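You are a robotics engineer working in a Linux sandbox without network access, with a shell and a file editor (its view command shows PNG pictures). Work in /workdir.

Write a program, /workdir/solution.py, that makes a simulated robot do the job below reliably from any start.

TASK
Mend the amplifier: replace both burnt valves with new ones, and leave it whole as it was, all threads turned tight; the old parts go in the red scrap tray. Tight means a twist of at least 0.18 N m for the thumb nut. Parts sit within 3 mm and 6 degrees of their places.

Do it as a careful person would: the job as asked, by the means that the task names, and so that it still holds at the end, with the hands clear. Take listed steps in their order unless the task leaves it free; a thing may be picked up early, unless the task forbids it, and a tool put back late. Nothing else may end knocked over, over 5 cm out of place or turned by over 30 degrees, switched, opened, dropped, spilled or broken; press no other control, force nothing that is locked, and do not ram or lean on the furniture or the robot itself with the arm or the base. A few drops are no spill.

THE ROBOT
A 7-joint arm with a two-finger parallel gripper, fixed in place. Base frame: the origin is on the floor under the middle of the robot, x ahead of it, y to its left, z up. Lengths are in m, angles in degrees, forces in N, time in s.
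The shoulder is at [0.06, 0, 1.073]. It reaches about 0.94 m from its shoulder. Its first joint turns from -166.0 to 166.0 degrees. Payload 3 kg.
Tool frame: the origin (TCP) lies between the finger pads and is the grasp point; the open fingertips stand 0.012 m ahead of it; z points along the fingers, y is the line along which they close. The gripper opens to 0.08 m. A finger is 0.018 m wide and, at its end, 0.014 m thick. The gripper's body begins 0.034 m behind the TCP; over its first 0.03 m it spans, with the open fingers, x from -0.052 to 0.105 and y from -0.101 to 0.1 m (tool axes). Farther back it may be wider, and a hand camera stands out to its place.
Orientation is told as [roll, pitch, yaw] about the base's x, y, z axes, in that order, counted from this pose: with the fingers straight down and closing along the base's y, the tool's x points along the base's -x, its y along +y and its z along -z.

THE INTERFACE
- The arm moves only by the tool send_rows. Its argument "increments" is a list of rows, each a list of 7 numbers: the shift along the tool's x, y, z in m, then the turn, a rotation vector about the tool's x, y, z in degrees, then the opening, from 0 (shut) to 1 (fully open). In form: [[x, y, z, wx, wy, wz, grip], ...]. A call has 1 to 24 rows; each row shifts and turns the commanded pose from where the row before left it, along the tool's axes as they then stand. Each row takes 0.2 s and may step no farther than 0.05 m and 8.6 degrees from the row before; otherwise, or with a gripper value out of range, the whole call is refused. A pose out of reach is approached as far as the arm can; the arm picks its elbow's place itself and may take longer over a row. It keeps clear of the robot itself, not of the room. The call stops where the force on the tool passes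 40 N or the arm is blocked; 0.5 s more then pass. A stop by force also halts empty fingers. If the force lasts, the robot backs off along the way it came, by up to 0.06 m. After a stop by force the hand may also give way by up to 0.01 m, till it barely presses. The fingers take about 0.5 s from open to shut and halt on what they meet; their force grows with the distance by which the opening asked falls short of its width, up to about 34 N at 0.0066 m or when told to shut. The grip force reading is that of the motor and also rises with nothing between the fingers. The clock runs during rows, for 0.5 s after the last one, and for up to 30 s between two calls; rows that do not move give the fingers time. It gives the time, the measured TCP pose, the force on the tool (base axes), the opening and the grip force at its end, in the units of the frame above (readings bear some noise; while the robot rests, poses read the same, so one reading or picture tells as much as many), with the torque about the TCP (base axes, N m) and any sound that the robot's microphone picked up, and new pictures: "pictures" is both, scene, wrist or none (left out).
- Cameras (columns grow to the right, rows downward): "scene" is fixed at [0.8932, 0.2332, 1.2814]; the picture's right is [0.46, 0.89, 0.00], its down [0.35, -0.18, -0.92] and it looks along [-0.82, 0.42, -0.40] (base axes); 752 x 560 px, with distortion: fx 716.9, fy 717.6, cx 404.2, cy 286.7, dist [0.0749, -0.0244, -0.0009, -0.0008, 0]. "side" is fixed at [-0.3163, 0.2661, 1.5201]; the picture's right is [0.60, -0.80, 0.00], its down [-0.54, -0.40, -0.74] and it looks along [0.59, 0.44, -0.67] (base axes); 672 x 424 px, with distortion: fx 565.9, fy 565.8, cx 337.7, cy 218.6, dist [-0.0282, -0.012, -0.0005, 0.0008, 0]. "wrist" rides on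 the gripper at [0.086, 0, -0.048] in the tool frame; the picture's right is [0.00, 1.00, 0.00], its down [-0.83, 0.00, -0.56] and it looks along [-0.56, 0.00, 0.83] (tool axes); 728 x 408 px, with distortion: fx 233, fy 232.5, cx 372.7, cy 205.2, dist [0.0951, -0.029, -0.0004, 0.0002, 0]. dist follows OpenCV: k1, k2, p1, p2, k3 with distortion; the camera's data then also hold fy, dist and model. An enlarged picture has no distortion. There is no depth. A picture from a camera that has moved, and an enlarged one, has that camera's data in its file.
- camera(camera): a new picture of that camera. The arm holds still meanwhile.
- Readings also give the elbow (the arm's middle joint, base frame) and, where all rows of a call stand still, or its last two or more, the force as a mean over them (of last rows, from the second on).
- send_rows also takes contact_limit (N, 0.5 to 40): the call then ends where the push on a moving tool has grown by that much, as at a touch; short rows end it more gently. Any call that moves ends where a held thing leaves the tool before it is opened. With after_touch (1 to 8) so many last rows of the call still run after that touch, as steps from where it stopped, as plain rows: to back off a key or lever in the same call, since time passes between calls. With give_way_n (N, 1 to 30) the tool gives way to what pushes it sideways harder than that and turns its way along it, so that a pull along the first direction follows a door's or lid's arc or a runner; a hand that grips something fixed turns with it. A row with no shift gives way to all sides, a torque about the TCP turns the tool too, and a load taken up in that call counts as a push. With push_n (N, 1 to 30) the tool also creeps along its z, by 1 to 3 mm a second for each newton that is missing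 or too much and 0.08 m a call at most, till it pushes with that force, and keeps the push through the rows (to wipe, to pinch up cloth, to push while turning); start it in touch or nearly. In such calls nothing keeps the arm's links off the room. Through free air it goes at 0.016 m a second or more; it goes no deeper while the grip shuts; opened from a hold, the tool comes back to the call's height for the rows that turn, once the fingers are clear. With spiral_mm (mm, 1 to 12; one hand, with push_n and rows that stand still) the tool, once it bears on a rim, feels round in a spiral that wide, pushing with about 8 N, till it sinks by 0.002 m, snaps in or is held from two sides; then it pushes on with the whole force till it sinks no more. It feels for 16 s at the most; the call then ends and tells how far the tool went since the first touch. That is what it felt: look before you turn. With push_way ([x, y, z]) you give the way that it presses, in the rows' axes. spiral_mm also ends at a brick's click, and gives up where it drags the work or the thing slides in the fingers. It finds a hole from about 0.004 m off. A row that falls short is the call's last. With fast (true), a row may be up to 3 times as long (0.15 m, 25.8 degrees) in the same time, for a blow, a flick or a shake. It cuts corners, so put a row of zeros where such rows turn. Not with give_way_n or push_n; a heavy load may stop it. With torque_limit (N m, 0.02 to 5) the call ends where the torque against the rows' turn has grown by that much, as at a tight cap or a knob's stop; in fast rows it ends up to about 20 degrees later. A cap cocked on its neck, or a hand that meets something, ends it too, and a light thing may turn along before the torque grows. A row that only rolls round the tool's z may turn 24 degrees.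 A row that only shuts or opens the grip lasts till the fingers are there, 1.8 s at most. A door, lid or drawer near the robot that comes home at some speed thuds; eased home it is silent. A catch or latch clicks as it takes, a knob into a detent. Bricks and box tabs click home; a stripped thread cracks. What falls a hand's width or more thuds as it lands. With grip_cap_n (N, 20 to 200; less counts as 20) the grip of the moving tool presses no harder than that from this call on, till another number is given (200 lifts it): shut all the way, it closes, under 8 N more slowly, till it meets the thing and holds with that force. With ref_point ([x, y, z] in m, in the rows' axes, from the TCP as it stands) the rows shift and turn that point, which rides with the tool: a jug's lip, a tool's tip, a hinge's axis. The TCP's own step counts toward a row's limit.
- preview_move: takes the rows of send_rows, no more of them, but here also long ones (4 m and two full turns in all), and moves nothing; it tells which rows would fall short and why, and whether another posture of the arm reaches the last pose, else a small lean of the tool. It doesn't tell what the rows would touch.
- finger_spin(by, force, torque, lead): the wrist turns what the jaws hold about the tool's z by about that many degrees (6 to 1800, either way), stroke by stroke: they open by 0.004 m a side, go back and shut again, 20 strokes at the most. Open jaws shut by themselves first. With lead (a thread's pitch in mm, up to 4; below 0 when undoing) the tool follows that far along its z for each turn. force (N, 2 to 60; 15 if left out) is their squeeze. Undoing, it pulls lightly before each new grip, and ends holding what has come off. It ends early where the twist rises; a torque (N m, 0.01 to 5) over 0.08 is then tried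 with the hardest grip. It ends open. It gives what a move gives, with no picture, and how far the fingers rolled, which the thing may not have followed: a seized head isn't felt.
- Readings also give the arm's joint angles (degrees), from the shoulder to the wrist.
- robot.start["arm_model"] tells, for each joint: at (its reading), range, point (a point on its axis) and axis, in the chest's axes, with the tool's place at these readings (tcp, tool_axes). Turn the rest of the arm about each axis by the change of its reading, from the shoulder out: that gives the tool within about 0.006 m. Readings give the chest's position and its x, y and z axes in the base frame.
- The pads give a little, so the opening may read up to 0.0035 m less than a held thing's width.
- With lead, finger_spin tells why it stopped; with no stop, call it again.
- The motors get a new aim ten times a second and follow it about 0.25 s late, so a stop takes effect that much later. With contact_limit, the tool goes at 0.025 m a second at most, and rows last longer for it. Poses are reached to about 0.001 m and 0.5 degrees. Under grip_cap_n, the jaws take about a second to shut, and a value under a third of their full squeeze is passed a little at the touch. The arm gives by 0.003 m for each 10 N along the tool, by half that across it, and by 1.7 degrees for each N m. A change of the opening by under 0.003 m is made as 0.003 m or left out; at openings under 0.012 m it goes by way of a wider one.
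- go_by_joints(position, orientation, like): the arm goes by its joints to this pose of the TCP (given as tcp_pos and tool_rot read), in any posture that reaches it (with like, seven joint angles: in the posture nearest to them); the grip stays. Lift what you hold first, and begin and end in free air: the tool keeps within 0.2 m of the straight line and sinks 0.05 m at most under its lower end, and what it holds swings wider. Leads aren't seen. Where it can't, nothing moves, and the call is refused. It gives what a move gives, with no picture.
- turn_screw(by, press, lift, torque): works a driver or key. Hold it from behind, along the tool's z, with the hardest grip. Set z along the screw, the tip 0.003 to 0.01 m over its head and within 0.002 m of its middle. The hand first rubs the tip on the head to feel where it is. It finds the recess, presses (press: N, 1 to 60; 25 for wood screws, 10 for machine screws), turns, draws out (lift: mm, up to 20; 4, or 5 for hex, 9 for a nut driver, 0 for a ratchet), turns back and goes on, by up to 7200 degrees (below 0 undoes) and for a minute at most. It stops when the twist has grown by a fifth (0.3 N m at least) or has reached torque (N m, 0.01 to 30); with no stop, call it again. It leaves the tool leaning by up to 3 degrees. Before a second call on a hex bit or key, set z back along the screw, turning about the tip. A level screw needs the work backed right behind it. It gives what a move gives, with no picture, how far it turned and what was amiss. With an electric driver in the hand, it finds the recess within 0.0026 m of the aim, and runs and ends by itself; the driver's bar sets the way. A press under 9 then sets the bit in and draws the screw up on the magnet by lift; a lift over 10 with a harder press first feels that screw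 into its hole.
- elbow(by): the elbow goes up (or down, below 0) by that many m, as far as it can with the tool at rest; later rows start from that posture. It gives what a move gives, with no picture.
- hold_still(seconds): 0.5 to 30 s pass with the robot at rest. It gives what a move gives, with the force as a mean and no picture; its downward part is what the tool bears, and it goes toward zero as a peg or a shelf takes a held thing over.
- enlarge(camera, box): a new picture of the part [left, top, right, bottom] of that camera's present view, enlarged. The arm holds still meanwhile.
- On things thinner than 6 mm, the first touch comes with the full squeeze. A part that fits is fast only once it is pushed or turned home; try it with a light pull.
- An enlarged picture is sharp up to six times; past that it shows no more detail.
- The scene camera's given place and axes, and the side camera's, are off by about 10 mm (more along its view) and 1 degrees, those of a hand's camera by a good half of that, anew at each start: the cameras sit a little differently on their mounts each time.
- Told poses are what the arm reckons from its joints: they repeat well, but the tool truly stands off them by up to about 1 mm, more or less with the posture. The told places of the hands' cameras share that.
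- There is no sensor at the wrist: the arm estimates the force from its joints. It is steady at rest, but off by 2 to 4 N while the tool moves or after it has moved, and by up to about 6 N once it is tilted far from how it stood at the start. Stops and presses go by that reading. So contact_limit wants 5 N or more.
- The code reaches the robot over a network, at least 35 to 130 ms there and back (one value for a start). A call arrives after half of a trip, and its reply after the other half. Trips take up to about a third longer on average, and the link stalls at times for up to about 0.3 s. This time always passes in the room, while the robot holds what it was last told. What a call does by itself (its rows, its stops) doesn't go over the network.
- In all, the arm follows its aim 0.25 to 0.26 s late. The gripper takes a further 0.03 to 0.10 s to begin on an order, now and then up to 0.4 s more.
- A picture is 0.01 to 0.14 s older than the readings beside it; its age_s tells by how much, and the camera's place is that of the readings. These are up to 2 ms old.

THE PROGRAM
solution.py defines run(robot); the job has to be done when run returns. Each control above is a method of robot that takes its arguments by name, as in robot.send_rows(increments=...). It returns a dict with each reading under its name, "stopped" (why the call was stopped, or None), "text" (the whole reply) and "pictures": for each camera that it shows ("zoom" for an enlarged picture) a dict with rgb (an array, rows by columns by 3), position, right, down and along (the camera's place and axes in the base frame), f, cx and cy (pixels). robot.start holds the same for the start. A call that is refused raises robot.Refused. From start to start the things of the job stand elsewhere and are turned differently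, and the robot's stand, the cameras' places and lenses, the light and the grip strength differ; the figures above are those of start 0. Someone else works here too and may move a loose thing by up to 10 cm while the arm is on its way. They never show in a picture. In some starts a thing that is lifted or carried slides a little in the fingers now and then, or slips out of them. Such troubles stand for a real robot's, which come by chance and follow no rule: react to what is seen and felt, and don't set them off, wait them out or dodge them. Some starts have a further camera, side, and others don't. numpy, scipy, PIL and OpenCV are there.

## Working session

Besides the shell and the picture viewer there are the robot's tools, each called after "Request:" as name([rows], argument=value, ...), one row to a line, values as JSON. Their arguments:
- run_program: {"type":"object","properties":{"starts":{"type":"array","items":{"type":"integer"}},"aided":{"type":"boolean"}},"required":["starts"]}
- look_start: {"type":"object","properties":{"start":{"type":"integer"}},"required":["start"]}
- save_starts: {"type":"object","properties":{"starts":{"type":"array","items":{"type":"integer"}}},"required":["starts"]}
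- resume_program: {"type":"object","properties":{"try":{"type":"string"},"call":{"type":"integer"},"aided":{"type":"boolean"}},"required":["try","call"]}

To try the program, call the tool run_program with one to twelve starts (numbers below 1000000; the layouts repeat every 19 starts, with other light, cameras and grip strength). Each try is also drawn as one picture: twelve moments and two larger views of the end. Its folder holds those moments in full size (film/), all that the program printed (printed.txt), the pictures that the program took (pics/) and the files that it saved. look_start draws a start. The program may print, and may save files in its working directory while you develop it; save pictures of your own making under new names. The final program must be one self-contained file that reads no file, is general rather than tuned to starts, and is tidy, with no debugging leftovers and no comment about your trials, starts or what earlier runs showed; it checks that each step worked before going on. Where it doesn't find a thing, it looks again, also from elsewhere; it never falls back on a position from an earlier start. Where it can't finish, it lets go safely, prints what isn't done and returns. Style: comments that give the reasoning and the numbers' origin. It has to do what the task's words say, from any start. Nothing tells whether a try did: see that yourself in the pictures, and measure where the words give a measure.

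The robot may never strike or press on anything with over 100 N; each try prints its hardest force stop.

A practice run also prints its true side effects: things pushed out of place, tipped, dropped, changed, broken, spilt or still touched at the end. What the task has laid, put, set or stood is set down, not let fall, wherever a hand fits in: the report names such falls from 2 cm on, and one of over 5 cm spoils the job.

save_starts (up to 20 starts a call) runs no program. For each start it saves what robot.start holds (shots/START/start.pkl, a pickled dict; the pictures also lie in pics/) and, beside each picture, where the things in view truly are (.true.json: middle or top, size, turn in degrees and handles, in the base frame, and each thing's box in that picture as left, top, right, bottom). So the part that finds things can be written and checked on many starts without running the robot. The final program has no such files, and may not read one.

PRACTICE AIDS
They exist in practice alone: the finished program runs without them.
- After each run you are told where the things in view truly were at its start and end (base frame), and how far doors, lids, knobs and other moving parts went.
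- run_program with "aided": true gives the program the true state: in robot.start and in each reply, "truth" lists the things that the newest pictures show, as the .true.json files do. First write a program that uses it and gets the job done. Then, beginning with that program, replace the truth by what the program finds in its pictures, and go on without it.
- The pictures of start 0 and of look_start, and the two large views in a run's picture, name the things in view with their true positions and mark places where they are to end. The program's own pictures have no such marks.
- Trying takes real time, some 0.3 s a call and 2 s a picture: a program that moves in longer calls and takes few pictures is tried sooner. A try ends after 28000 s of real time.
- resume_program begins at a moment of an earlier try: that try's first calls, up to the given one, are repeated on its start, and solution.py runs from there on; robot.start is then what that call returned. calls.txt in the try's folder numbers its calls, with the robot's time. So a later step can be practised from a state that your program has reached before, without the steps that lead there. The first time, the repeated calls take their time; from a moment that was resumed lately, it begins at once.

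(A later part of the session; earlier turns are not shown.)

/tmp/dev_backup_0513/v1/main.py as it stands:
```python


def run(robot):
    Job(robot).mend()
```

```bash
cd /workdir/dev; cat p70_find.py
```

```text
# ---------------------------------------------------------------------------------------------
# Finding the things on the bench, and finding them again.
# ---------------------------------------------------------------------------------------------

NEW, OLD = ("new 0", "new 1"), ("old 0", "old 1")
# The least pattern score and outline share that are taken for the thing itself.
CONVINCING = dict(amp=(0.3, 0.45), bar=(0.4, 0.45), nut=(0.3, 0.62), tray=(0.45, 0.5), holder=(0.8, 0.45),
                  card=(0.5, 0.6), new=(0.4, 0.45), old=(0.3, 0.4))
RADIUS = dict(amp=0.13, tray=0.125, holder=0.085, bar=0.07, nut=0.03, new=0.06, old=0.06)   # that a picture needs
THREAD = 0.006          # the nut rests on the thread's start this much above its seat


def is_valve(name):
    return kind(name) in ("new", "old")


def standing(pose):
    return pose[1][2, 2] > 0.7


def middle(name, pose):
    return place(pose, [0, 0, 0.029 if is_valve(name) else DECK if name == "amp" else 0.008])


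def footing(name, pose):
    """The point under a thing's middle on the level that it rests on."""
    return np.append(middle(name, pose)[:2], place(pose, SKINS[kind(name)])[:, 2].min())


def same_seat(a, b):
    """Whether two upright poses are on one pin or in one hole."""
    return standing(a) and np.linalg.norm((a[0] - b[0])[:2]) < 0.006 and abs(a[0][2] - b[0][2]) < 0.012


class Finder(Planner):
    def amp(self, x=0.0, y=0.0, z=0.0):
        return place(self.scene.poses["amp"], [x, y, z])

    def front(self):
        """The azimuth that the amplifier's front panel faces."""
        return heading(-self.scene.poses["amp"][1][:, 1])

    def on_bench(self, x, y):
        return place(self.scene.frame, [x, y, 0.0])

    def on_deck(self, point):
        x, y, z = local(self.scene.poses["amp"], point)
        return abs(x) < DECK_HALF and DECK_FRONT < y < DECK_BACK and z > DECK - 0.005

    def in_tray(self, point):
        return "tray" in self.scene.poses and np.all(np.abs(local(self.scene.poses["tray"], point)[:2]) < TRAY_HALF)

    def sockets(self):
        """A valve's poses in the sockets: its mark faces the red arrow in front."""
        return [(self.amp(x, 0, SOCKET_TOP), rot_z(self.front())) for x in SOCKET_X]

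    def holes(self):
        return [lifted(self.scene.poses["holder"], HOLDER_HEIGHT, x) for x in HOLE_X]

    def vacant(self, seats, but=None):
        valves = [pose for name, pose in self.scene.poses.items() if is_valve(name) and name != but]
        return [seat for seat in seats if all(np.linalg.norm(pose[0] - seat[0]) > 0.015 for pose in valves)]

    def seats(self, name):
        """The places on the amplifier that hold a part."""
        if is_valve(name):
            return self.sockets()
        return [lifted(self.scene.poses["amp"], z) for part, z in (("bar", POST_TOP), ("nut", NUT_SEAT)) if part == name]

    def mounted(self, name):
        return name in self.scene.poses and any(same_seat(self.scene.poses[name], seat) for seat in self.seats(name))

    # The amplifier

    def find_amp(self):
        """Look down on the benches, first where the fixed cameras show the red tray."""
        pictures = self.robot.start["pictures"]
        trays = [spot_tray(View(pictures[camera])) for camera in pictures if camera != "wrist"]
        azimuths = [self.kin.azimuth(tray) + 15 for tray in trays if tray is not None]
        here = self.kin.azimuth(self.p)
        azimuths += sorted(range(-140, 141, 40), key=lambda azimuth: abs(azimuth - here))
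        for azimuth in azimuths:
            # From 0.4 m over the bench, the wide hand camera takes in all of it.
            self.travel(self.kin.shoulder * [1, 1, 0] + 0.45 * direction(azimuth) + (BENCH_GUESS + 0.41) * UP, down(azimuth))
            view = self.picture()
            tray = spot_tray(view)
            amp = None if tray is None else spot_amp(view, tray, self.kin.shoulder)
            if amp is not None and self.calibrate(amp):
                return view, tray
        raise GiveUp("the amplifier was not found")

    def set_amp(self, amp):
        amp = amp[0], rot_z(heading(amp[1][:, 0]))
        self.scene.bench, self.scene.frame = amp[0][2], amp
        self.scene.poses.update(amp=amp, bar=lifted(amp, POST_TOP), nut=lifted(amp, NUT_SEAT))
        self.scene.poses.update(zip(OLD, self.sockets()))
        self.scene.poses["card"] = self.amp(0.42, 0.14), amp[1]         # till it is measured: a wide one

    def calibrate(self, rough):
        """Measure the amplifier from six sides, which also tells how the hand camera sits on its mount."""
        self.set_amp(rough)
        views = []
        for side, elevation, distance, lean in ((0, 75, 0.36, -20), (0, 85, 0.2, 0), (-80, 60, 0.2, 0),
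                                                (0, 45, 0.18, 25), (80, 60, 0.2, 0), (170, 80, 0.22, 0)):
            yaw = self.front() + 180 + side
            views.append(self.look(self.amp(0, -0.005, 0.10), 0.075, distance, yaw + 180, elevation,
                                   yaw=yaw, lean=lean * np.cross(-UP, direction(yaw))))

        def adjust(amp, z_doubt):
            """Fit the outlines; nine tenths of them find their edge when the fit has settled."""
            for _ in range(3):
                pose, share = fit(views, whole_amp_outlines, amp, [0.02, 0.02, z_doubt, 0.03, 0.03, 5],
                                  [0.008, 0.005, 0.003, 0.002, 0.0015, 0.001], assembled_solids(amp), calibrate=True)
                say('calibrate', pose[0], heading(pose[1][:, 0]), share, self.mount)
                self.set_amp(pose)
                if share > 0.8:
                    break
                amp = self.scene.frame
            return share > 0.7

        if adjust(sight_on_nut(views, rough), 0.005):
            # The pictures hardly tell the amplifier's height from the camera's; a touch on the nut does.
            top = self.feel_top(self.amp(z=NUT_SEAT + NUT_HEIGHT), 0.018)
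            if top is not None and adjust(lifted(self.scene.frame, top - self.amp(z=NUT_SEAT + NUT_HEIGHT)[2]), 0.0001):
                return True
        self.mount[:], self.scene = 0, Scene()
        return False

    def move_amp(self, pose):
        """Take a new pose for the amplifier, and for all that rides on it."""
        change = chain((np.append(pose[0][:2], self.scene.bench), rot_z(heading(pose[1][:, 0]))), inverse(self.scene.poses["amp"]))
        for name in [name for name, old in self.scene.poses.items() if name == "amp" or self.on_deck(old[0])]:
            self.scene.poses[name] = chain(change, self.scene.poses[name])

    def find_amp_again(self):
        for side in (None, 0, 60, -60):
            if side is not None:
                score, pose = spot("amp", self.wide_view(self.amp(), side), self.ground(self.amp()), 0.12)[0]
                if score < CONVINCING["amp"][0]:
                    continue
                self.move_amp(pose)
            pose = self.scene.poses["amp"]
            pose, share = self.measure("amp", self.close_views("amp", pose), pose)
            say('amp again', share, 1000 * (pose[0] - self.amp()), rotvec(pose[1] @ self.scene.poses["amp"][1].T))
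            if share > CONVINCING["amp"][1]:
                # A smaller change is within this measurement's error; the first one was finer.
                moved = np.linalg.norm(place(pose, [0.05, 0, 0]) - self.amp(0.05)) > 0.0015
                return self.move_amp(pose) if moved else None
        raise GiveUp("the amplifier was not found again")

    # Loose things

    def measure(self, name, views, pose, rough=True):
        """A resting thing's pose and the share of its outlines that the views confirm.

        A rough pose may be 15 mm and 20 degrees off, any other 3 mm and 3 degrees.
        """
        outlines, solids = LOOKS[kind(name)][4], self.scene.solids(name, "bench", "clutter")
        if self.held:
            solids += SOLIDS[kind(self.held)](self.held_pose())
        if is_valve(name):
            return self.measure_valve(views, pose, solids, rough)
        if name == "nut" and rough:
            return self.measure_nut(views, pose, solids)
        pose = hunt(views, outlines, pose, [0.005, 0.005, 0, 0, 0, 4], solids) if rough else pose
        yaw_doubt = 0.01 if name == "nut" and abs(pose[1][2, 2]) > 0.9 else 5
        return fit(views, outlines, pose, [0.01, 0.01, 0.0004, 0.05, 0.05, yaw_doubt], [0.003, 0.0015, 0.001], solids)

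    def measure_nut(self, views, pose, solids):
        """On the stud it may be at any height; after a fall it may lie on its head or side, or lean."""
        if same_seat(pose, *self.seats("nut")):
            trials = [(pose, [0.001, 0.001, 0.004, 0, 0, 0])]
        else:
            level = footing("nut", pose)
            trials = [(resting("nut", level, R), [0.005, 0.005, 0, 0, 0, 0]) for R in (np.eye(3), rot_y(180))]
            trials += [(resting("nut", level, rot_z(yaw) @ rot_y(tilt)), [0.005, 0.005, 0, 0, 0, 20])
                       for yaw in range(0, 360, 60) for tilt in (NUT_LEAN, 90)]
        found = [fit(views, nut_outlines, hunt(views, nut_outlines, pose, spread, solids),
                     np.maximum(np.divide(spread, 3), [0.002, 0.002, 0.0003, 0.05, 0.05, 0.01]), [0.002, 0.0015, 0.001], solids)
                 for pose, spread in trials]
        return max(found, key=lambda pair: pair[1])

    def measure_valve(self, views, pose, solids, rough):
        if standing(pose):
            pose = hunt(views, upright_outlines, pose, [0.003, 0.003, 0, 0, 0, 0], solids) if rough else pose
            return fit(views, upright_outlines, pose, [0.002, 0.002, 0.0003, 0.1, 0.1, 0.01], [0.0015, 0.001], solids)
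        if "holder" in self.scene.poses:        # its shaded side and its holes would pass for the black base
            views = [view.without([place(self.scene.poses["holder"], SKINS["holder"])], 0.0005) for view in views]
        if not rough:
            return fit(views, valve_outlines, pose, [0.001, 0.001, 0.0002, 0.1, 0.1, 1], [0.002, 0.0015, 0.001], solids)
        level, found = footing("new", pose), []
        # On its base and its thinner glass a valve dips by 2 degrees; with its pins on the holder, by 11.
        for dip, doubt in ((2, 0.0), (11, 0.08)):
            pose = resting("new", level, rot_z(heading(pose[1][:, 2])) @ rot_y(90 + dip))
            pose = hunt(views, valve_outlines, pose, [0.006, 0.006, 0, 0, 0, 10], solids)
            pose, share = fit(views, valve_outlines, pose, [0.002, 0.002, 0.0004, 0.3, 0.3, 3], [0.002, 0.0015, 0.001], solids)
            found.append((pose, share - doubt))
        return max(found, key=lambda pair: pair[1])

    def close_views(self, name, pose):
        if is_valve(name) and not standing(pose):
            pins = heading(-pose[1][:, 2])
            sides = [(pins, 88), (pins - 50, 60), (pins + 50, 60)]
        else:
            sides = [(self.front(), 55 if is_valve(name) else 80), (self.front() + 45, 55)]
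        radius = RADIUS[kind(name)]
        return [self.look(middle(name, pose), radius, 0.12 + radius, *side) for side in sides]

    def examine(self, name, pose, views=None):
        """Look closely at a place. If the thing is there, the scene takes its measured pose."""
        self.scene.poses[name] = pose
        pose, share = self.measure(name, views or self.close_views(name, pose), pose)
        del self.scene.poses[name]
        say('examine', name, share, 1000 * local(self.scene.frame, middle(name, pose)), wrap(heading(pose[1][:, 2 if is_valve(name) and not standing(pose) else 0]) - self.front() - 90))
        if share > CONVINCING[kind(name)][1] and not self.sunk(name, pose):
            self.scene.poses[name] = pose
        return name in self.scene.poses

    def sunk(self, name, pose):
        """Whether a loose thing would be inside the amplifier there; its black parts can pass for a valve."""
        if kind(name) not in SKINS or any(same_seat(pose, seat) for seat in self.seats(name)):
            return False
        return nearest(amp_solids(self.scene.poses["amp"])[2:], place(pose, SKINS[kind(name)])).min() < -0.005

    def confirm(self, name):
        """One picture from where the hand is: is the thing still in its place? A loose one's is trimmed."""
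        pose = self.scene.poses[name]
        now, share = self.measure(name, [self.picture(middle(name, pose), RADIUS[kind(name)])], pose, rough=False)
        say('confirm', name, share, 1000 * (middle(name, now) - middle(name, pose)), rotvec(now[1] @ pose[1].T)[2])
        if name == "amp" or self.mounted(name):
            return share > 0.25 and np.linalg.norm(now[0] - pose[0]) < 0.0025
        if share > 0.3:
            self.scene.poses[name] = now
        return share > 0.3

    def ground(self, point, height=0.0):
        return np.append(point[:2], self.scene.bench + height), self.scene.frame[1]

    def wide_view(self, centre, side=0.0):
        return self.look(self.ground(centre)[0], 0.19, 0.33, self.front() + side, 80)

    def pick_out(self, name, view, centre, half, heights=(0.0,)):
        """Find a thing in a wide view: the likeliest places are looked at closely till one is it."""
        self.scene.poses.pop(name, None)
        solids = self.scene.solids("bench", "clutter")
        spots = [(score, pose) for height in heights
                 for score, pose in spot(kind(name), view, self.ground(centre, height), half, solids, count=3)
                 if (self.on_deck(middle(name, pose)) if height else local(self.scene.frame, pose[0])[1] > self.scene.edge)]
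        for score, pose in sorted(spots, key=lambda pair: -pair[0])[:3]:
            pose = pose[0] + TRAY_FLOOR * UP * self.in_tray(middle(name, pose)), pose[1]
            say('spot', name, score, 1000 * local(self.scene.frame, middle(name, pose)))
            if score > CONVINCING[kind(name)][0] and self.examine(name, pose, [view] if name in ("tray", "card") else None):
                return True
        return False

    def find(self, name, near):
        """Search the seats and the bench round a place, then all over, then once more from another side."""
        self.scene.poses.pop(name, None)
        seats = self.vacant(self.sockets() + self.holes()) if is_valve(name) else self.seats(name)
        for p, R in seats:
            if np.linalg.norm((p - near)[:2]) < 0.03 and self.examine(name, (p + THREAD * UP * (name == "nut"), R)):
                return
        heights = [0.0] if name in ("tray", "holder") else [0.0, DECK]
        for side in (0, 120):
            for centre in (near, self.on_bench(0.29, -0.01), self.on_bench(0.0, -0.12), self.on_bench(0.0, 0.08)):
                if self.pick_out(name, self.wide_view(centre, side), centre, 0.15, heights):
                    return
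            if kind(name) == "new" and self.find_standing([name]):
                return
        raise GiveUp(f"{name} was not found")

    def find_again(self, name, last):
        """Look for a thing where it was last, and if it isn't there, round about."""
        if name == "tray" or kind(name) == "old" and self.in_tray(middle(name, last)):
            return self.check_tray([old for old in OLD if old == name or self.scrapped(old)])
        if name == "amp" or self.mounted(name):
            self.find_amp_again()
        if name not in ("amp", "card") and not (name in self.scene.poses and self.examine(name, self.scene.poses[name])):
            self.find(name, middle(name, last))

    def scrapped(self, name):
        return name in self.scene.poses and self.in_tray(middle(name, self.scene.poses[name]))

    def check_tray(self, names):
        """These old valves should lie in the tray; any that it lacks is searched for."""
        count, poses = self.count_scrap()
        tray = self.scene.poses["tray"]
        poses += [resting("old", place(tray, [0, 0, TRAY_FLOOR]), tray[1] @ LYING)] * 2     # if they lie askew
        for k, name in enumerate(names):
            self.scene.poses[name] = poses[k]
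            if count < k + 0.55:
                self.find(name, tray[0])

    def count_scrap(self):
        """Look into the tray. Returns how many valves' worth of its red is covered, and their poses."""
        for _ in range(3):
            last = self.scene.poses["tray"]
            view = self.look(last[0], RADIUS["tray"], 0.24, self.front(), 88)
            if self.examine("tray", last, [view]):
                floor = lifted(self.scene.poses["tray"], TRAY_FLOOR)
                x, y = np.subtract(TRAY_HALF, TRAY_WALL + 0.002)
                colours = Colours(*view.read_plane(plane(floor, (-x, x), (-y, y), BASE_RADIUS, 0.001)))
                count = np.sum(colours.seen & (colours.red < 0.5)) / 2100       # mm2 of a lying valve
                spots = spot("old", view, floor, TRAY_HALF, count=2)
                say('scrap', count, [round(float(score), 2) for score, _ in spots])
                return count, [pose for score, pose in spots if score > CONVINCING["old"][0] and self.in_tray(pose[0])]
            self.find("tray", last[0])
        raise GiveUp("the tray does not stay in its place")

    def find_standing(self, names):
        """See whether new valves that are not yet found stand in the holder."""
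        views = self.close_views("holder", self.scene.poses["holder"])
        for hole in self.vacant(self.holes()):
            missing = [name for name in names if name not in self.scene.poses]
            if missing:
                self.examine(missing[0], hole, views)
        return all(name in self.scene.poses for name in names)

    def survey(self):
        overview, tray = self.find_amp()
        wide_card, corner = self.scene.poses["card"], self.amp(0.29, 0.16)
        if not self.pick_out("card", self.wide_view(corner), corner, (0.2, 0.05)):
            self.scene.poses["card"] = wide_card
        right = self.wide_view(self.amp(0.29, -0.01))
        for name, centre, half in (("tray", tray, 0.06), ("holder", self.amp(0.29, 0.03), 0.12)):
            if not self.pick_out(name, right, centre, half):
                self.find(name, centre)
        self.find_standing(NEW)
        front = self.wide_view(self.amp(0.0, -0.12))
        for name in NEW:
            if not (name in self.scene.poses or self.pick_out(name, right, self.amp(0.29, 0.03), 0.13)
                    or self.pick_out(name, front, self.amp(0, -0.12), (0.2, 0.08))):
                self.find(name, self.amp(0.36, 0.08))
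        self.scene.edge, clutter = map_bench([overview, right, front], self.scene.frame, self.scene.solids("bench"))
        self.scene.clutter = [clutter]

    def locate_mark(self, name):
        """Go round a standing valve till its mark shows; its pose is then turned to face that way."""
        pose = self.scene.poses[name]
        unseen, tried = np.ones(360, bool), []
        for _ in range(5):
            # Next comes the side with the most that is still unseen, and that was not tried yet.
            gain = ndimage.uniform_filter1d(unseen.astype(float), 110, mode="wrap")
            azimuths = np.arange(360) + heading(pose[1][:, 0])
            gain -= 0.001 * np.abs(wrap(azimuths - self.front())) + sum(np.abs(wrap(azimuths - a)) < 25 for a in tried)
            tried.append(azimuths[np.argmax(gain)])
            view = self.look(place(pose, [0, 0, 0.014]), 0.035, 0.15, tried[-1], 48)
            now, share = self.measure(name, [view], pose)
            clear = find_mark(view, now, self.scene.solids(name, "bench", "clutter"))
            say('mark', share, np.nanmax(np.append(clear, -9)), np.argmax(np.nan_to_num(clear)), int(np.isfinite(clear).sum()), 1000 * local(self.scene.frame, now[0]))
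            if share < 0.35:
                raise Mishap(name, "it does not stand where it did")
            unseen &= np.isnan(clear)
            if np.any(clear > 0.2):
                self.scene.poses[name] = now[0], now[1] @ rot_z(np.nanargmax(clear))
                return True
        return False
```

```bash
cd /workdir/dev; cat p80_handle.py
```

```text
# ---------------------------------------------------------------------------------------------
# Taking and putting.
# ---------------------------------------------------------------------------------------------

GRIP = 40.0             # N; above what the jaws have, but under a cap they shut gently
STILL = np.zeros(6)


class Handler(Finder):
    def __init__(self, robot):
        self.grasp = None       # the latest one
        self.doubted = {}       # the last known poses of things that have to be looked at again
        self.vetoed = None      # the thing that a picture from the hover has just failed to show
        self.snapped = False    # whether a snap was heard since the latest grip
        self.refusals = 0       # how often the held thing would not go where it should
        super().__init__(robot)

    def note(self, reply):
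        """Every reply is checked for a slip."""
        super().note(reply)
        self.snapped |= "snap" in reply["text"]
        name = self.held
        if name:
            gone = self.opening < 0.005 or "left the tool" in (reply["stopped"] or "")
            if gone or abs(self.opening - self.grasp.width) > 0.006:
                self.doubted[name] = self.held_pose()
                self.held, self.grasp = None if gone else name, self.grasp._replace(width=self.opening)
                raise Mishap(name, "it slipped out of the fingers" if gone else "it turned in the fingers")
        return reply

    def check_from_hover(self, name):
        """Things get moved. A view may also just be a poor one, so it can't object twice running."""
        if not self.confirm(name) and self.vetoed != name:
            self.vetoed = name
            raise Mishap(name, "it does not seem to be where it was")
        self.vetoed = None

    def fail(self, tool, name, message):
        """Give up this try; the next one will avoid this pose of the tool if it can."""
        self.failed.append(tool)
        self.refusals += 1
        raise Mishap(name, message)

    def grip(self, plan):
        """Go to a thing, look at it once more from just above, and shut the jaws on it."""
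        name, grasp = plan.name, plan.grasp
        tool = chain(plan.start, grasp.pose)
        say('PLAN', name, plan.cost, 1000 * grasp.pose[0], grasp.pose[1][:, 2], 1000 * grasp.width, 'goal', 1000 * local(self.scene.frame, middle(name, plan.goal)))
        self.grasp, self.asked_opening = grasp, grasp.width + 2 * grasp.gap
        self.travel(tool[0] + HOVER * UP, tool[1])
        before = self.scene.poses[name]
        self.check_from_hover(name)
        p, R = chain(self.scene.poses[name], chain(inverse(before), tool))
        if self.lower(p, R) > 0.0035:
            self.fail(tool, name, "a finger met something on its way down")
        self.set_opening(0.0, grip_cap_n=GRIP)
        # The pads give, so the opening reads up to 3.5 mm short.
        if not -0.004 < self.opening - grasp.width < 0.003:
            self.fail(tool, name, "the jaws did not shut to its width")
        self.hold(name)

    def hold(self, name):
        self.held, self.in_hand, self.snapped, self.refusals = name, inverse(self.grasp.pose), False, 0
        self.scene.poses.pop(name, None)

    def take(self, plan):
        """Grip a thing and lift it. The bar comes off its stud and then straight out over the front."""
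        off_stud = plan.name == "bar" and self.mounted("bar")
        self.grip(plan)
        self.rise(STUD_TOP - POST_TOP + 0.006 if off_stud else HOVER)
        if off_stud:
            self.step_out()

    def step_out(self):
        """From over the stud to over the bench; between the amplifier's parts the hand can't pick up."""
        self.move(self.p + 0.08 * direction(self.front()), step=0.02)

    def carry(self, goals):
        """Bring the held thing over the best of these goals, and return the tool's pose for it."""
        costs = self.rate(self.held, [(pose, self.grasp) for pose, _ in goals]) + [cost for _, cost in goals] if goals else []
        if not np.isfinite(costs).any():
            raise NoRoom(f"there is no room where {self.held} should go")
        p, R = chain(goals[np.argmin(costs)][0], self.grasp.pose)
        self.travel(p + HOVER * UP, R)
        self.picture(middle(self.held, self.held_pose()), 0.06)  #DEV
        return p, R

    def open_jaws(self):
        self.set_opening(self.grasp.width + 2 * self.grasp.gap)

    def release(self, tool):
        """Let go of the held thing, which should now rest as that pose of the tool has it."""
        name, self.held = self.held, None
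        self.scene.poses[name] = self.doubted[name] = chain(tool, self.in_hand)
        self.open_jaws()
        self.rise()

    def set_down(self, p, R):
        """Lower the held thing till it touches.

        If that is much too soon, something is in the way. If it is so at other places too, the thing
        has slid in the fingers, and the touch is the bench after all.
        """
        if self.lower(p, R, beyond=0.015) > 0.012 * (1 + self.refusals):
            self.fail((p, R), self.closest(), f"{self.held} met something on its way down")
        self.release((p, R))

    def feel_in(self, p, R, rim, spiral):
        """Lower a part into its place; if it lands on a rim, this high up, feel round for the way in.

        Returns how far above its place it ends.
        """
        if 0.6 * rim < self.lower(p, R, beyond=0.008) < rim + 0.005:
            self.send([STILL] * 3, push_n=8, push_way=(self.R.T @ -UP).tolist(), spiral_mm=spiral)
            say('spiral', 1000 * (self.p - p))
        return self.p[2] - p[2]

    def push_home(self):
        """Push harder in steps of about 4 N till the socket snaps, then ease off without pulling.

        It snaps at about 22 N, and a few millimetres of pull would pop the valve out again.
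        """
        stopped, pushed = None, 0.0
        while not (self.snapped or stopped) and self.force[2] < 32 and pushed < 0.034:
            stopped = self.shift(-0.002 * UP)
            pushed = 0.0 if stopped else pushed + 0.002     # a stop takes the push back by itself
        say('pushed', pushed, self.p, self.force, self.snapped)
        self.shift(max(0.0, pushed - 0.002) * UP)

    def back_off(self):
        """After a mishap: open the jaws unless they hold something properly, and get clear."""
        if not self.held and self.asked_opening < self.opening + 0.002:
            self.set_opening(self.opening + 0.01)
        if self.clearances(self.p[None], self.R[None])[0][0] < 0.02:
            self.rise()

    def let_go_here(self):
        """The last resort: set the held thing down on whatever is under it."""
        self.lower(np.append(self.p[:2], self.scene.bench + FINGERTIP), self.R)
        self.release((self.p, self.R))
```

```bash
cd /workdir/dev; cat p85_job.py
```

```text
# ---------------------------------------------------------------------------------------------
# Where each thing can be held, and where it can be put.
# ---------------------------------------------------------------------------------------------

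UPRIGHTING = grasp_at([0, 0, 0.049], 2 * GLASS_RADIUS, 70, 180, 0.005)      # the usual grasp for it


def laid(flat, cost):
    """A valve that came upright is laid with its base down and its dome raised by up to 30 degrees."""
    floor = place(flat, VALVE_SKIN)[:, 2].min()
    turns = [(flat[1] @ rot_y(-raised), raised / 8) for raised in (0, 15, 30)]
    return [((np.append(flat[0][:2], resting("old", floor * UP, R)[0][2]), R), cost + more) for R, more in turns]


class Porter(Handler):
    holder_home = None      # where the holder stood before it was moved aside

    def holds(self, name):
        """Pairs of grasps and of the poses that the thing may be taken to have."""
        pose = self.scene.poses[name]
        if name == "nut":
            return [(nut_grasps(), spun(pose, range(0, 360, 15)))]
        if name == "bar":
            return [(bar_grasps(), [(pose, 0)])]
        if name == "holder":
            # At the end of its reach the hand has to lean; the jaws then tip the light block a little.
            tipped = [(chain(pose, (0.018 * (UP - rot_x(a) @ UP), rot_x(a))), abs(a) / 3) for a in (0, -8, 8)]
            return [(holder_grasps(), tipped)]
        if standing(pose):
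            return [(top_grasps(range(-40, 41, 10)), spun(pose, range(0, 360, 15)))]
        # A lying valve is round, so the jaws may close a little off the level.
        return [(side_grasps(), spun(pose, range(-24, 25, 6), 0.1)), (end_grasps(), spun(pose, range(-48, 49, 8), 0.02))]

    def plan_move(self, name, goals):
        return cheapest([self.plan(name, grasps, starts, goals) for grasps, starts in self.holds(name)])

    def parking(self, name, avoid=None):
        """Places on the bare bench at which the hand has room; avoid are points to keep clear of."""
        yaws = self.front() + np.arange(0, 360, 30)
        if is_valve(name):
            # With its dome toward the robot, a valve is taken by a hand that leans away from it.
            turns = [(rot_z(yaw) @ rot_y(92), abs(wrap(yaw - self.front())) / 90) for yaw in yaws]
            places = self.free_places(name, turns, 0.012, self.on_bench(0.10, -0.13), 96, avoid)
            later = self.rate(name, [(pose, UPRIGHTING) for pose, _ in places]) if places else []
            return [pair for (pose, cost), more in zip(places, later) if np.isfinite(more) for pair in laid(pose, cost + more)]
        if name == "holder":
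            p, R = self.holder_home or self.scene.poses[name]
            turns = [(R @ rot_z(yaw), abs(yaw) / 30) for yaw in (0, -15, 15, 90)]
            places = [(pose, cost + self.uprighting_cost(pose)) for pose, cost in self.free_places(name, turns, 0.006, p, 80, avoid)]
            return [(pose, cost) for pose, cost in places if np.isfinite(cost)]
        if name == "bar":
            return self.free_places(name, [(rot_z(yaw), 0) for yaw in yaws], 0.012, self.on_bench(-0.14, -0.14), 60, avoid)
        # A hand that low turns the nut by 70 degrees at most, so righting it may take two moves. By its
        # centre of gravity it falls upright from 36 degrees, and onto its side from 115. Its top then
        # had best face the robot.
        turns = [(rot_z(yaw) @ rot_y(tilt), cost + (tilt > 30) * abs(wrap(yaw - self.front())) / 45) for yaw in yaws
                 for tilt, cost in ((0, 0), (15, 3), (28, 6), (NUT_LEAN, 20), (90, 30), (110, 33))]
        return self.free_places(name, turns, 0.02, self.on_bench(-0.05, -0.115), 216, avoid)

    def uprighting_cost(self, holder):
        holes = [pose for x in HOLE_X for pose, _ in spun(lifted(holder, HOLDER_HEIGHT, x), range(0, 360, 30))]
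        return self.rate("holder", [(hole, UPRIGHTING) for hole in holes]).min()

    def tray_places(self, name):
        tray, places = self.scene.poses["tray"], []
        solids = self.scene.solids(name, "bench")
        for x, y in ((-0.04, 0), (0.04, 0), (0, -0.025), (0, 0.025), (-0.02, -0.02), (0.02, 0.02), (0, 0)):
            for yaw in range(0, 360, 45):
                flat = resting("old", place(tray, [x, y, TRAY_FLOOR]), tray[1] @ rot_z(yaw) @ LYING)
                room = nearest(solids, place(flat, VALVE_SKIN) + 0.012 * UP).min()
                places += laid(flat, 2 * (x == y == 0) - 50 * room) if room > 0.005 else []
        return places

    def hole_places(self):
        return [pair for hole in self.vacant(self.holes()) for pair in spun(hole, range(0, 360, 15))]

    def plan_stowing(self, name):
        goals = self.tray_places(name) if name in OLD else self.hole_places() if name in NEW else self.parking(name)
        return self.plan_move(name, goals)

    def stow(self, plan):
        self.take(plan)
        self.put_away()

    def put_away(self):
        """Get the held thing out of the hand: into the tray or the holder if it belongs there."""
        with contextlib.suppress(NoRoom):
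            if self.held in OLD and self.refusals < 3:
                tool = self.carry(self.tray_places(self.held))
                self.check_from_hover("tray")
                return self.set_down(*tool)
            if self.held in NEW and self.refusals < 3:
                return self.stand_in_holder(self.hole_places())
        with contextlib.suppress(NoRoom):
            if self.refusals < 5:
                return self.set_down(*self.carry(self.parking(self.held)))
        self.let_go_here()

    def stand_in_holder(self, goals):
        """The leaning hand hides the holder from its camera, so the touch has to tell that it is in."""
        tool = self.carry(goals)
        if abs(self.feel_in(*tool, SPIGOT_LENGTH, 8)) > 0.006:
            self.fail(tool, "holder", f"{self.held} does not go into it")
        self.release(tool)
        self.doubted["holder"] = self.scene.poses["holder"]     # feeling round may have dragged it

    def move_to(self, plan):
        if plan.name == "holder" and self.holder_home is None:
            self.holder_home = self.scene.poses["holder"]
        self.take(plan)
        self.set_down(*self.carry([(plan.goal, 0)]))

    def make_room(self, planner):
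        """Move a loose thing away that keeps the planner from finding a plan. Tells whether it could."""
        loose = [name for name in ("bar", "nut", *NEW) if not self.mounted(name)]
        loose += ["holder"] if len(self.vacant(self.holes())) == 2 else []
        for names in [[name] for name in loose] + [loose]:
            self.scene.ignored = names
            wanted = planner()
            self.scene.ignored = []
            names = [name for name in names if wanted and name != wanted.name]
            if names:
                hand = np.vstack([HAND_BODY, *finger_points(wanted.grasp.width + 2 * wanted.grasp.gap)])
                hand = np.vstack([place(wanted.grasp.pose, hand), SKINS[kind(wanted.name)]])
                hand = np.vstack([place(wanted.start, hand), place(wanted.goal, hand)])
                name = min(names, key=lambda name: nearest(SOLIDS[kind(name)](self.scene.poses[name]), hand).min())
                plan = self.plan_move(name, self.parking(name, avoid=hand))
                if plan:
                    self.move_to(plan)
                    return True
        return False


# ---------------------------------------------------------------------------------------------
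# The job. Each step is chosen from how things stand, so it goes on from any mishap.
# ---------------------------------------------------------------------------------------------

PITCH = 0.8             # mm, of the M5 stud
TIGHT = 0.30            # N m; well over the 0.18 asked for


def plugging_grasps():
    """From all sides of the mark; best with the hand camera, along the tool's x, over mark and arrow."""
    return [grasp._replace(pose=chain((np.zeros(3), rot_z(yaw)), grasp.pose),
                           cost=grasp.cost + angle_between(grasp.pose[1][:, 2], -UP) / 10 + 2 * ramp(abs(wrap(yaw - 180)), 45, 75))
            for grasp in top_grasps(range(-40, 41, 10))[::2] for yaw in range(0, 360, 15)]


class Job(Porter):
    def __init__(self, robot):
        super().__init__(robot)
        self.plugged = set()    # new valves that have snapped in
        self.cleared = set()    # new valves that were laid out in the open
        self.marked = set()     # standing ones whose pose tells where the mark is
        self.tight = False

    def take(self, plan):
        self.plugged.discard(plan.name)
        self.cleared.discard(plan.name)
        self.marked.discard(plan.name)
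        super().take(plan)

    # The nut

    def spin(self, **arguments):
        """The jaws open between the strokes, so the nut does not count as held meanwhile."""
        self.held = None
        reply = self.note(self.robot.finger_spin(force=20, **arguments))
        self.scene.poses["nut"] = self.held_pose()
        say('spin', 1000 * self.nut_height())
        return reply["stopped"] or ""

    def nut_height(self):
        return self.held_pose()[0][2] - self.amp(z=NUT_SEAT)[2]

    def plan_nut(self):
        """Straight down on the nut and on the stud, for the wrist has to turn it."""
        starts, goals = (spun(pose, range(0, 360, 15)) for pose in (self.scene.poses["nut"], *self.seats("nut")))
        return self.plan("nut", nut_grasps()[:1], starts, starts if self.mounted("nut") else goals)

    def take_nut_off(self, plan):
        self.grip(plan)
        p, stopped, turned = self.p, "", 0.0
        while not stopped and turned < 2 * THREAD:
            # Its light pulls let the hand creep up the nut, so it is put back by the turns made.
            self.move([*p[:2], p[2] + min(turned, THREAD)], self.R)
            stopped = self.spin(by=-1800, torque=1.0, lead=-PITCH)
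            turned += max(180, abs(self.reply["fingers rolled"])) / 360 * PITCH / 1000
        if "come off" not in stopped:
            raise Mishap("nut", "it has not come off")
        self.hold("nut")
        self.set_opening(0.0)
        self.rise(STUD_TOP - NUT_SEAT + 0.006 - self.nut_height())
        self.step_out()
        self.put_away()

    def put_nut_on(self, plan):
        self.take(plan)
        p, R = self.carry(spun(*self.seats("nut"), range(0, 360, 15)))
        self.check_from_hover("bar")
        if abs(self.feel_in(p + THREAD * UP, R, STUD_TOP - NUT_SEAT - THREAD, 4)) > 0.004:
            self.fail((p, R), "bar", "the nut does not go onto the stud")
        # The hand follows the lead even if the nut does not, so it ends 2.5 mm past the seat.
        tight = False
        while not tight and self.nut_height() > -0.0025:
            stopped = self.spin(by=min(1800, 360 * (1000 * self.nut_height() + 3) / PITCH), torque=TIGHT, lead=PITCH)
            if stopped and "twist" not in stopped:
                break
            tight = bool(stopped) and self.prove_tight()
        self.open_jaws()
        self.rise()
        self.scene.poses["nut"], = self.seats("nut")
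        top = self.amp(z=NUT_SEAT + NUT_HEIGHT)
        felt = self.feel_top(top, 0.009) if tight else None
        say('top', felt and 1000 * (felt - top[2]))
        if felt is None or abs(felt - top[2]) > 0.002:
            raise Mishap("nut", "it has not come down tight on the bar")
        self.tight = True

    def prove_tight(self):
        """Turn the nut on with the full grip and read the twist, which has 0.06 N m of noise."""
        idle = np.mean([self.note(self.robot.hold_still(seconds=0.5))["torque"][2] for _ in range(3)])
        self.set_opening(0.0)
        twists = [0.0]
        while len(twists) < 14 and min(twists[-2:]) < TIGHT:
            self.send([[0, 0, 0, 0, 0, 3.0]])
            twists.append(self.reply["torque"][2] - idle)
        say('twists', idle, np.round(twists, 2))
        self.open_jaws()
        return min(twists[-2:]) >= TIGHT

    # The bar

    def bar_goals(self):
        """The way round that it was is preferred, though its ends look alike."""
        return spun(*self.seats("bar"), (0, 180), 0.1)

    def plan_bar(self):
        return self.plan("bar", bar_grasps()[:2], [(self.scene.poses["bar"], 0)], self.bar_goals())

    def put_bar_on(self, plan):
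        self.take(plan)
        tool = self.carry(self.bar_goals())
        self.check_from_hover("amp")
        if abs(self.feel_in(*tool, STUD_TOP - POST_TOP, 4)) > 0.004:
            self.fail(tool, "amp", "the bar does not go down onto its post")
        self.release(tool)

    def handy(self, name):
        """Whether the bar or the nut stands on the bench so that it can be taken and put on."""
        p, R = self.scene.poses[name]
        return R[2, 2] > 0.995 and p[2] < self.scene.bench + 0.002 and bool(self.plan_nut() if name == "nut" else self.plan_bar())

    # The new valves

    def plan_uprighting(self, names):
        """A lying valve goes into the holder; if the hand is cramped there, first out into the open."""
        upright = cheapest([self.plan_stowing(name) for name in names])
        if upright and upright.cost < 6:
            return upright
        clearing = cheapest([self.plan_move(name, self.parking(name)) for name in names if name not in self.cleared])
        return upright if upright and (clearing is None or upright.cost < clearing.cost + 4) else clearing

    def upright(self, plan):
        if standing(plan.goal):
            return self.stow(plan)
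        self.move_to(plan)
        self.cleared.add(plan.name)

    def seek_mark(self, name):
        """If the mark faces a side from which nothing can be seen, a third of a turn brings it round."""
        if self.locate_mark(name):
            return self.marked.add(name)
        plan = self.plan_move(name, spun(self.scene.poses[name], (-120, 120)))
        if plan is None:
            raise GiveUp("the white mark was not found")
        self.stand_anew(plan)

    def stand_anew(self, plan):
        self.take(plan)
        self.stand_in_holder([(plan.goal, 0)])

    def socket_goals(self, name):
        return [(socket, 0) for socket in self.vacant(self.sockets(), but=name)]

    def plan_plugging(self, name):
        return self.plan(name, plugging_grasps(), [(self.scene.poses[name], 0)], self.socket_goals(name))

    def plan_turning(self, name):
        """The hand that suits the socket may not suit the valve as it stands; it then stands it anew."""
        grasps = plugging_grasps()
        costs = np.min([self.rate(name, [(socket, grasp) for grasp in grasps]) for socket, _ in self.socket_goals(name)], 0)
        costs += [grasp.cost for grasp in grasps]
        best = np.argsort(costs)[:30]
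        goals = [(pose, np.min(costs[best] + self.rate(name, [(pose, grasps[k]) for k in best])))
                 for hole in self.vacant(self.holes(), but=name) for pose, _ in spun(hole, range(0, 360, 30))]
        return self.plan_move(name, [(pose, 2 * cost) for pose, cost in goals if np.isfinite(cost)])

    def plug_in(self, plan):
        name = plan.name
        self.take(plan)
        tool = self.carry(self.socket_goals(name))
        self.check_from_hover("amp")
        if self.feel_in(*tool, SPIGOT_LENGTH, 4) < 0.010:
            self.push_home()
        if not self.snapped:
            self.fail(tool, "amp", f"{name} does not snap into its socket")
        self.release(tool)
        del self.doubted[name]
        self.plugged.add(name)

    # What comes next

    def plan_holder_back(self):
        p, R = self.holder_home
        solids = self.scene.solids("holder", "bench")
        goals = [((p + [x, y, 0], R), 100 * np.hypot(x, y)) for x in (0, -0.012, 0.012) for y in (0, -0.012, 0.012)]
        return self.plan_move("holder", [goal for goal in goals if nearest(solids, place(goal[0], SKINS["holder"])).min() > 0.003])

    def holder_away(self):
        """Whether it was moved aside and is not yet back, to within half of what would be out of place."""
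        home, now = self.holder_home, self.scene.poses["holder"]
        return bool(home and (np.linalg.norm(home[0] - now[0]) > 0.025 or angle_between(home[1][:, 0], now[1][:, 0]) > 15))

    def steps(self):
        """What could be done next, the most pressing first, as pairs of a planner and a doer of its plan."""
        def stowing(names):
            return [(functools.partial(self.plan_stowing, name), self.stow) for name in names]

        poses = self.scene.poses
        loose = [name for name in ("nut", "bar", *OLD, *NEW) if not self.mounted(name)]
        litter = [name for name in loose if self.on_deck(middle(name, poses[name]))]
        fresh = [name for name in NEW if name not in self.plugged]
        lying = [name for name in fresh if not standing(poses[name])]
        steps = stowing(name for name in loose if name not in NEW and not (self.scrapped(name) if name in OLD else self.handy(name)))
        if set(litter) & set(NEW):
            steps.append((lambda: self.plan_uprighting(set(litter) & set(NEW)), self.upright))
        # Taking apart. A mounted part also comes off again if something lies under it.
        if "nut" not in loose:
            steps += [] if self.tight else [(self.plan_nut, self.take_nut_off)]
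        elif fresh or litter:
            steps += stowing(["bar"] if "bar" not in loose else [name for name in OLD if name not in loose] + [*self.plugged] * bool(litter))
        if steps:
            return steps
        # Putting together
        for name in fresh:
            if name in self.marked:
                return [(lambda: self.plan_plugging(name), self.plug_in), (lambda: self.plan_turning(name), self.stand_anew)]
            if name not in lying:
                return [(lambda: name, self.seek_mark)]
        if lying:
            steps = [(lambda: self.plan_uprighting(lying), self.upright)]
            if self.cleared:    # one lies in the open, so it is at the holder that the hand lacks room
                steps.append((lambda: self.plan_move("holder", self.parking("holder")), self.move_to))
            return steps
        if "bar" in loose:
            return [(self.plan_bar, self.put_bar_on)]
        if "nut" in loose:
            return [(self.plan_nut, self.put_nut_on)]
        return [(self.plan_holder_back, self.move_to)] if self.holder_away() else []

    def advance(self, steps):
        """Do the first step that there is room for, if need be with less to spare; else make room.

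        A finger that grazes something only stops the hand, but after two failed tries, making room
        comes before that risk.
        """
        def do_step():
            for planner, doer in steps:
                if plan := planner():
                    doer(plan)
                    return True
            return False

        def make_room():
            return any(self.make_room(planner) for planner, _ in steps)

        second, third = (0.3, do_step), (1.0, make_room)
        for self.caution, action in ((1.0, do_step), *((second, third) if len(self.failed) < 2 else (third, second)),
                                     (0.3, make_room)):
            if action():
                return
        raise GiveUp("the hand has no room for the next step")

    def look_again(self):
        """The things that others rest on or are found by come first."""
        for name in sorted(self.doubted, key=lambda name: name not in ("amp", "holder", "tray")):
            if name != self.held:
                self.find_again(name, self.doubted[name])
                del self.doubted[name]
                self.marked.discard(name)
                if not self.mounted(name):
                    self.plugged.discard(name)

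    def mend(self):
        self.survey()
        # The job takes 10 to 14 steps; the rest is for mending mishaps.
        for _ in range(50):
            try:
                self.caution = 1.0
                self.look_again()
                if self.held:
                    self.put_away()
                elif steps := self.steps():
                    self.advance(steps)
                else:
                    self.check_tray(OLD)
                    if not self.steps():
                        return
            except (Mishap, NoRoom) as trouble:
                print(trouble)
                say('MISHAP', trouble)
                if isinstance(trouble, Mishap) and trouble.name in self.scene.poses:
                    self.doubted[trouble.name] = self.scene.poses[trouble.name]
                with contextlib.suppress(Mishap):
                    self.back_off()
        raise GiveUp("too many steps went wrong")

    def left_undone(self):
        if "amp" not in self.scene.poses:
            return ["the whole job"]
        return ([f"{name} is not in the tray" for name in OLD if not self.scrapped(name)]
                + [f"{name} is not plugged in" for name in NEW if name not in self.plugged]
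                + ["the bar is not on"] * (not self.mounted("bar")) + ["the nut is not back on tight"] * (not self.tight)
                + ["the holder is not back in its place"] * ("holder" in self.scene.poses and self.holder_away()))


def run(robot):
    job = Job(robot)
    try:
        job.mend()
        print("The amplifier is mended.")
        say('DONE')
    except (GiveUp, NoRoom, Mishap, robot.Refused) as trouble:
        print(f"Giving up: {trouble}.")
        say('GIVEUP', trouble, _tb.format_exc()[-900:])
        with contextlib.suppress(GiveUp, NoRoom, Mishap, robot.Refused):
            if job.held:
                job.put_away()
        with contextlib.suppress(Mishap, robot.Refused):
            job.let_go_here() if job.held else job.back_off()
        print("Not done: " + "; ".join(job.left_undone()))
```

```bash
cd /workdir/dev; cat main.py tape.py drop.py drop2.py; cat dr mis lg pv mk
```

```text
# ---- development harness (not part of the final program) ----
import pickle as _pk, time as _time, traceback as _tb
_SKIP=('time','tcp_pos','tool_rot','wrist_force','torque','opening','grasp_force','joint angles','elbow','chest position','chest axes','joints allow a turn about the tool\'s z of','mean force','stops so far','stopped','truth')
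_LOGFILE='log.txt'
def say(*a):
    with open(_LOGFILE,'a') as f: print(*[np.round(x,4).tolist() if isinstance(x,(np.ndarray,np.floating,float)) else x for x in a],file=f)
def read_tape(path):
    out=[]
    with open(path,'rb') as f:
        while True:
            try: out.append(_pk.load(f))
            except EOFError: return out
class Tape:
    def __init__(self,robot,old=None,upto=0,out='tape.pkl'):
        self._r=robot; self._old=old; self._upto=upto; self.n=0; self._f=open(out,'wb') if out else None
        self.start=old[0][2] if old else robot.start
        self.Refused=robot.Refused if robot else Exception
        self.last=self.start; self._dump(('start',{},self.start))
    def _dump(self,x):
        if self._f: _pk.dump(x,self._f); self._f.flush()
    def __getattr__(self,name):
        def call(**k):
            if name=='preview_move' and self._r: return self._r.preview_move(**k)
            self.n+=1
            if self.n<=self._upto:
                if self.n>=len(self._old): raise SystemExit('tape ended')
                n0,k0,r=self._old[self.n]
                if n0!=name: raise SystemExit(f'tape differs at {self.n}: {n0} vs {name}')
            else:
                try: r=getattr(self._r,name)(**k)
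                except self.Refused as e:
                    say(self.n,name,'REFUSED',str(e)[:200]); self.n-=1; raise
            self._dump((name,k,r)); self.last=r
            a={x:(f'{len(v)}r' if x=='increments' else np.round(v,3).tolist() if not isinstance(v,str) else v) for x,v in k.items()}
            if name in('camera','enlarge'): say(f'#{self.n}',name,*a.values())
            else:
                extra=[l[:170] for l in r['text'].split('\n') if l.strip() and l.split(':')[0] not in _SKIP]
                say(f'#{self.n}',name[:6],*[f'{x[:7]}={v}' if x!='increments' else v for x,v in a.items()],'t%.0f'%r['time'],r['tcp_pos'],np.round(r['tool_rot']).astype(int).tolist(),'F',np.round(r['wrist_force']).astype(int).tolist(),'Tz',r['torque'][2],'o',r['opening'],round(r['grasp_force']),'q',np.round(r['joint angles']).astype(int).tolist(),(r['stopped'] or '').split('; the comm')[0].replace('the force on the tool changed by as much as was asked','TOUCH'),*[x for x in extra if not x.startswith('stopped in')])
            return r
        return call
RESUME=None
_run=run
def run(robot):
    global TAPE
    TAPE=Tape(robot,read_tape(f'/workdir/runs/{RESUME[0]}/tape.pkl'),RESUME[1]) if RESUME else Tape(robot)
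    try: _run(TAPE)
    except Exception:
        say(_tb.format_exc()); print(_tb.format_exc()[-600:])
# ---- practice only: lets held things fall, to exercise the recovery ----
DROP=dict(nut=0.45,bar=0.45,old=0.25,new=0.2,holder=0.0); DROPMAX=4
_hold=Job.hold; _send=Job.send
def _h(self,name):
    _hold(self,name)
    if not hasattr(self,'_rng'):
        self._rng=np.random.default_rng(int(abs(self.robot.start['pictures']['wrist']['cx'])*1000)); self._drops=0; self._last=None
    self._left=self._rng.integers(2,24) if self._drops<DROPMAX and self._rng.random()<DROP[kind(name)] and self._last!=name else None
    self._last=None
def _s(self,steps,**o):
    if self.held and getattr(self,'_left',None) is not None and not o and len(steps) and np.abs(steps).max()>0:
        if self._left<len(steps):
            k=self._left; self._left=None; self._drops+=1; self._last=self.held
            g=min(1,(self.grasp.width+0.006)/0.08)
            rows=[[*map(float,s),0.0] for s in steps[:k]][-22:]+[[*map(float,s),g] for s in (list(steps[k:k+2])+[np.zeros(6)])[:2]]
            r=self.robot.send_rows(increments=rows); r=self.robot.send_rows(increments=[[0]*7])
            say('DROPPED',self.held,1000*local(self.scene.frame,r['tcp_pos']))
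            self.note({**r,'stopped':'left the tool'})
        self._left-=len(steps)
    return _send(self,steps,**o)
Job.hold=_h; Job.send=_s
# ---- practice only: cycles bar and nut, and lets them fall ----
# ---- practice only: lets held things fall, to exercise the recovery ----
DROP=dict(nut=0.45,bar=0.45,old=0.25,new=0.2,holder=0.0); DROPMAX=4
_hold=Job.hold; _send=Job.send
def _h(self,name):
    _hold(self,name)
    if not hasattr(self,'_rng'):
        self._rng=np.random.default_rng(int(abs(self.robot.start['pictures']['wrist']['cx'])*1000)); self._drops=0; self._last=None
    self._left=self._rng.integers(2,24) if self._drops<DROPMAX and self._rng.random()<DROP[kind(name)] and self._last!=name else None
    self._last=None
def _s(self,steps,**o):
    if self.held and getattr(self,'_left',None) is not None and not o and len(steps) and np.abs(steps).max()>0:
        if self._left<len(steps):
            k=self._left; self._left=None; self._drops+=1; self._last=self.held
            g=min(1,(self.grasp.width+0.006)/0.08)
            rows=[[*map(float,s),0.0] for s in steps[:k]][-22:]+[[*map(float,s),g] for s in (list(steps[k:k+2])+[np.zeros(6)])[:2]]
            r=self.robot.send_rows(increments=rows); r=self.robot.send_rows(increments=[[0]*7])
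            say('DROPPED',self.held,1000*local(self.scene.frame,r['tcp_pos']))
            self.note({**r,'stopped':'left the tool'})
        self._left-=len(steps)
    return _send(self,steps,**o)
Job.hold=_h; Job.send=_s

DROP.update(nut=0.6,bar=0.6); DROPMAX=6
_off=Job.take_nut_off; _steps=Job.steps; _look=Job.look_again
def _nut_off(self,plan):
    if not hasattr(self,'_n'):
        self._n=0; return _off(self,plan)
    self.grip(plan); self.rise(STUD_TOP-NUT_SEAT+0.006-self.nut_height()); self.step_out(); self.put_away()
def _nut_on(self,plan):
    self.take(plan)
    p,R=self.carry(spun(*self.seats("nut"),range(0,360,15)))
    self.check_from_hover("bar")
    if abs(self.feel_in(p+THREAD*UP,R,STUD_TOP-NUT_SEAT-THREAD,4))>0.004: self.fail((p,R),"bar","the nut does not go onto the stud")
    self.release((p+THREAD*UP,R))
class Enough(BaseException): pass
def _st(self):
    if self.mounted('nut'):
        self.plugged=set()
        if getattr(self,'_drops',0)>=DROPMAX: say('ENOUGH'); raise GiveUp('enough')
    elif not self.mounted('bar') and self.handy('bar') and self.handy('nut'): self.plugged=set(NEW)
    return _steps(self)
def _tr(self):
    for t in self.reply.get('truth') or []:
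        if t['name'] in('thumb nut','retainer bar'): say('TRUTH',t['name'],np.round(1000*local(self.scene.frame,t['centre'])).tolist(),'tilt',t['tilt'],'yaw',round(wrap(t['yaw']-self.front()-90)))
_ex=Job.examine
def _e(self,name,*a):
    r=_ex(self,name,*a)
    if name in('nut','bar'):
        if r: say('  tilt',round(angle_between(self.scene.poses[name][1][:,2],UP)))
        _tr(self)
    return r
Job.take_nut_off=_nut_off; Job.put_nut_on=_nut_on; Job.steps=_st; Job.examine=_e
#!/bin/bash
for d in /workdir/runs/$1*; do r=$(basename $d); echo "== $r"; ./lg $r | awk '/DROPPED|slipped/{k=1} /PLAN/&&k{print $1,$2,$3,$4; k=0;next} (k&&/DROPPED|examine|tilt /)||/MISHAP|GIVEUP|Error/' | grep -v "slipped out" | sed -E 's/([0-9]\.[0-9]{2})[0-9]+/\1/g; s/Traceback.*//; s/\.0([],])/\1/g' | awk '$0!=p{print} {p=$0}' | cut -c1-130; done
#!/bin/bash
# mis RUN [before] : the lines before each mishap
for d in /workdir/runs/$1*; do r=$(basename $d); W=${W:-190} ./lg $r | grep -B${2:-4} "MISHAP\|GIVEUP" | grep -v "^@[0-9]*  " > /tmp/mis.txt; [ -s /tmp/mis.txt ] && echo "== $r" && cat /tmp/mis.txt; done
#!/bin/bash
# lg RUN [from] [to] : compact log (notes, stops and unusual replies only); ALL=1 for everything
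f=$(ls -d /workdir/runs/$1*/log.txt | head -1)
awk -v a=${2:-0} -v b=${3:-99999} -v all=${ALL:-0} '/^#/{n=substr($1,2)+0} n>=a&&n<=b{ if(all||$0!~/^#/||$0!~/(\] *$|enlarge|camera)/) print ($0~/^#/?"":"@" n " ") $0}' $f | sed -e 's/, /,/g' | cut -c1-${W:-230}
#!/usr/bin/env python3
import sys,os; sys.path.insert(0,'/workdir/dev')
from lib import *
pics(sys.argv[1],[int(a) for a in sys.argv[2:]],int(os.environ.get('W',480)),int(os.environ.get('C',3)))
#!/bin/bash
# mk SCRIPT args... : run on two cores, args dealt alternately
export OMP_NUM_THREADS=1 OPENBLAS_NUM_THREADS=1; s=$1; shift; a=(); b=(); k=0
for x in "$@"; do if ((k++%2)); then b+=($x); else a+=($x); fi; done
python3 $s "${a[@]}" > /tmp/m0.txt 2>&1 & python3 $s "${b[@]}" > /tmp/m1.txt 2>&1; wait; cat /tmp/m0.txt /tmp/m1.txt
```

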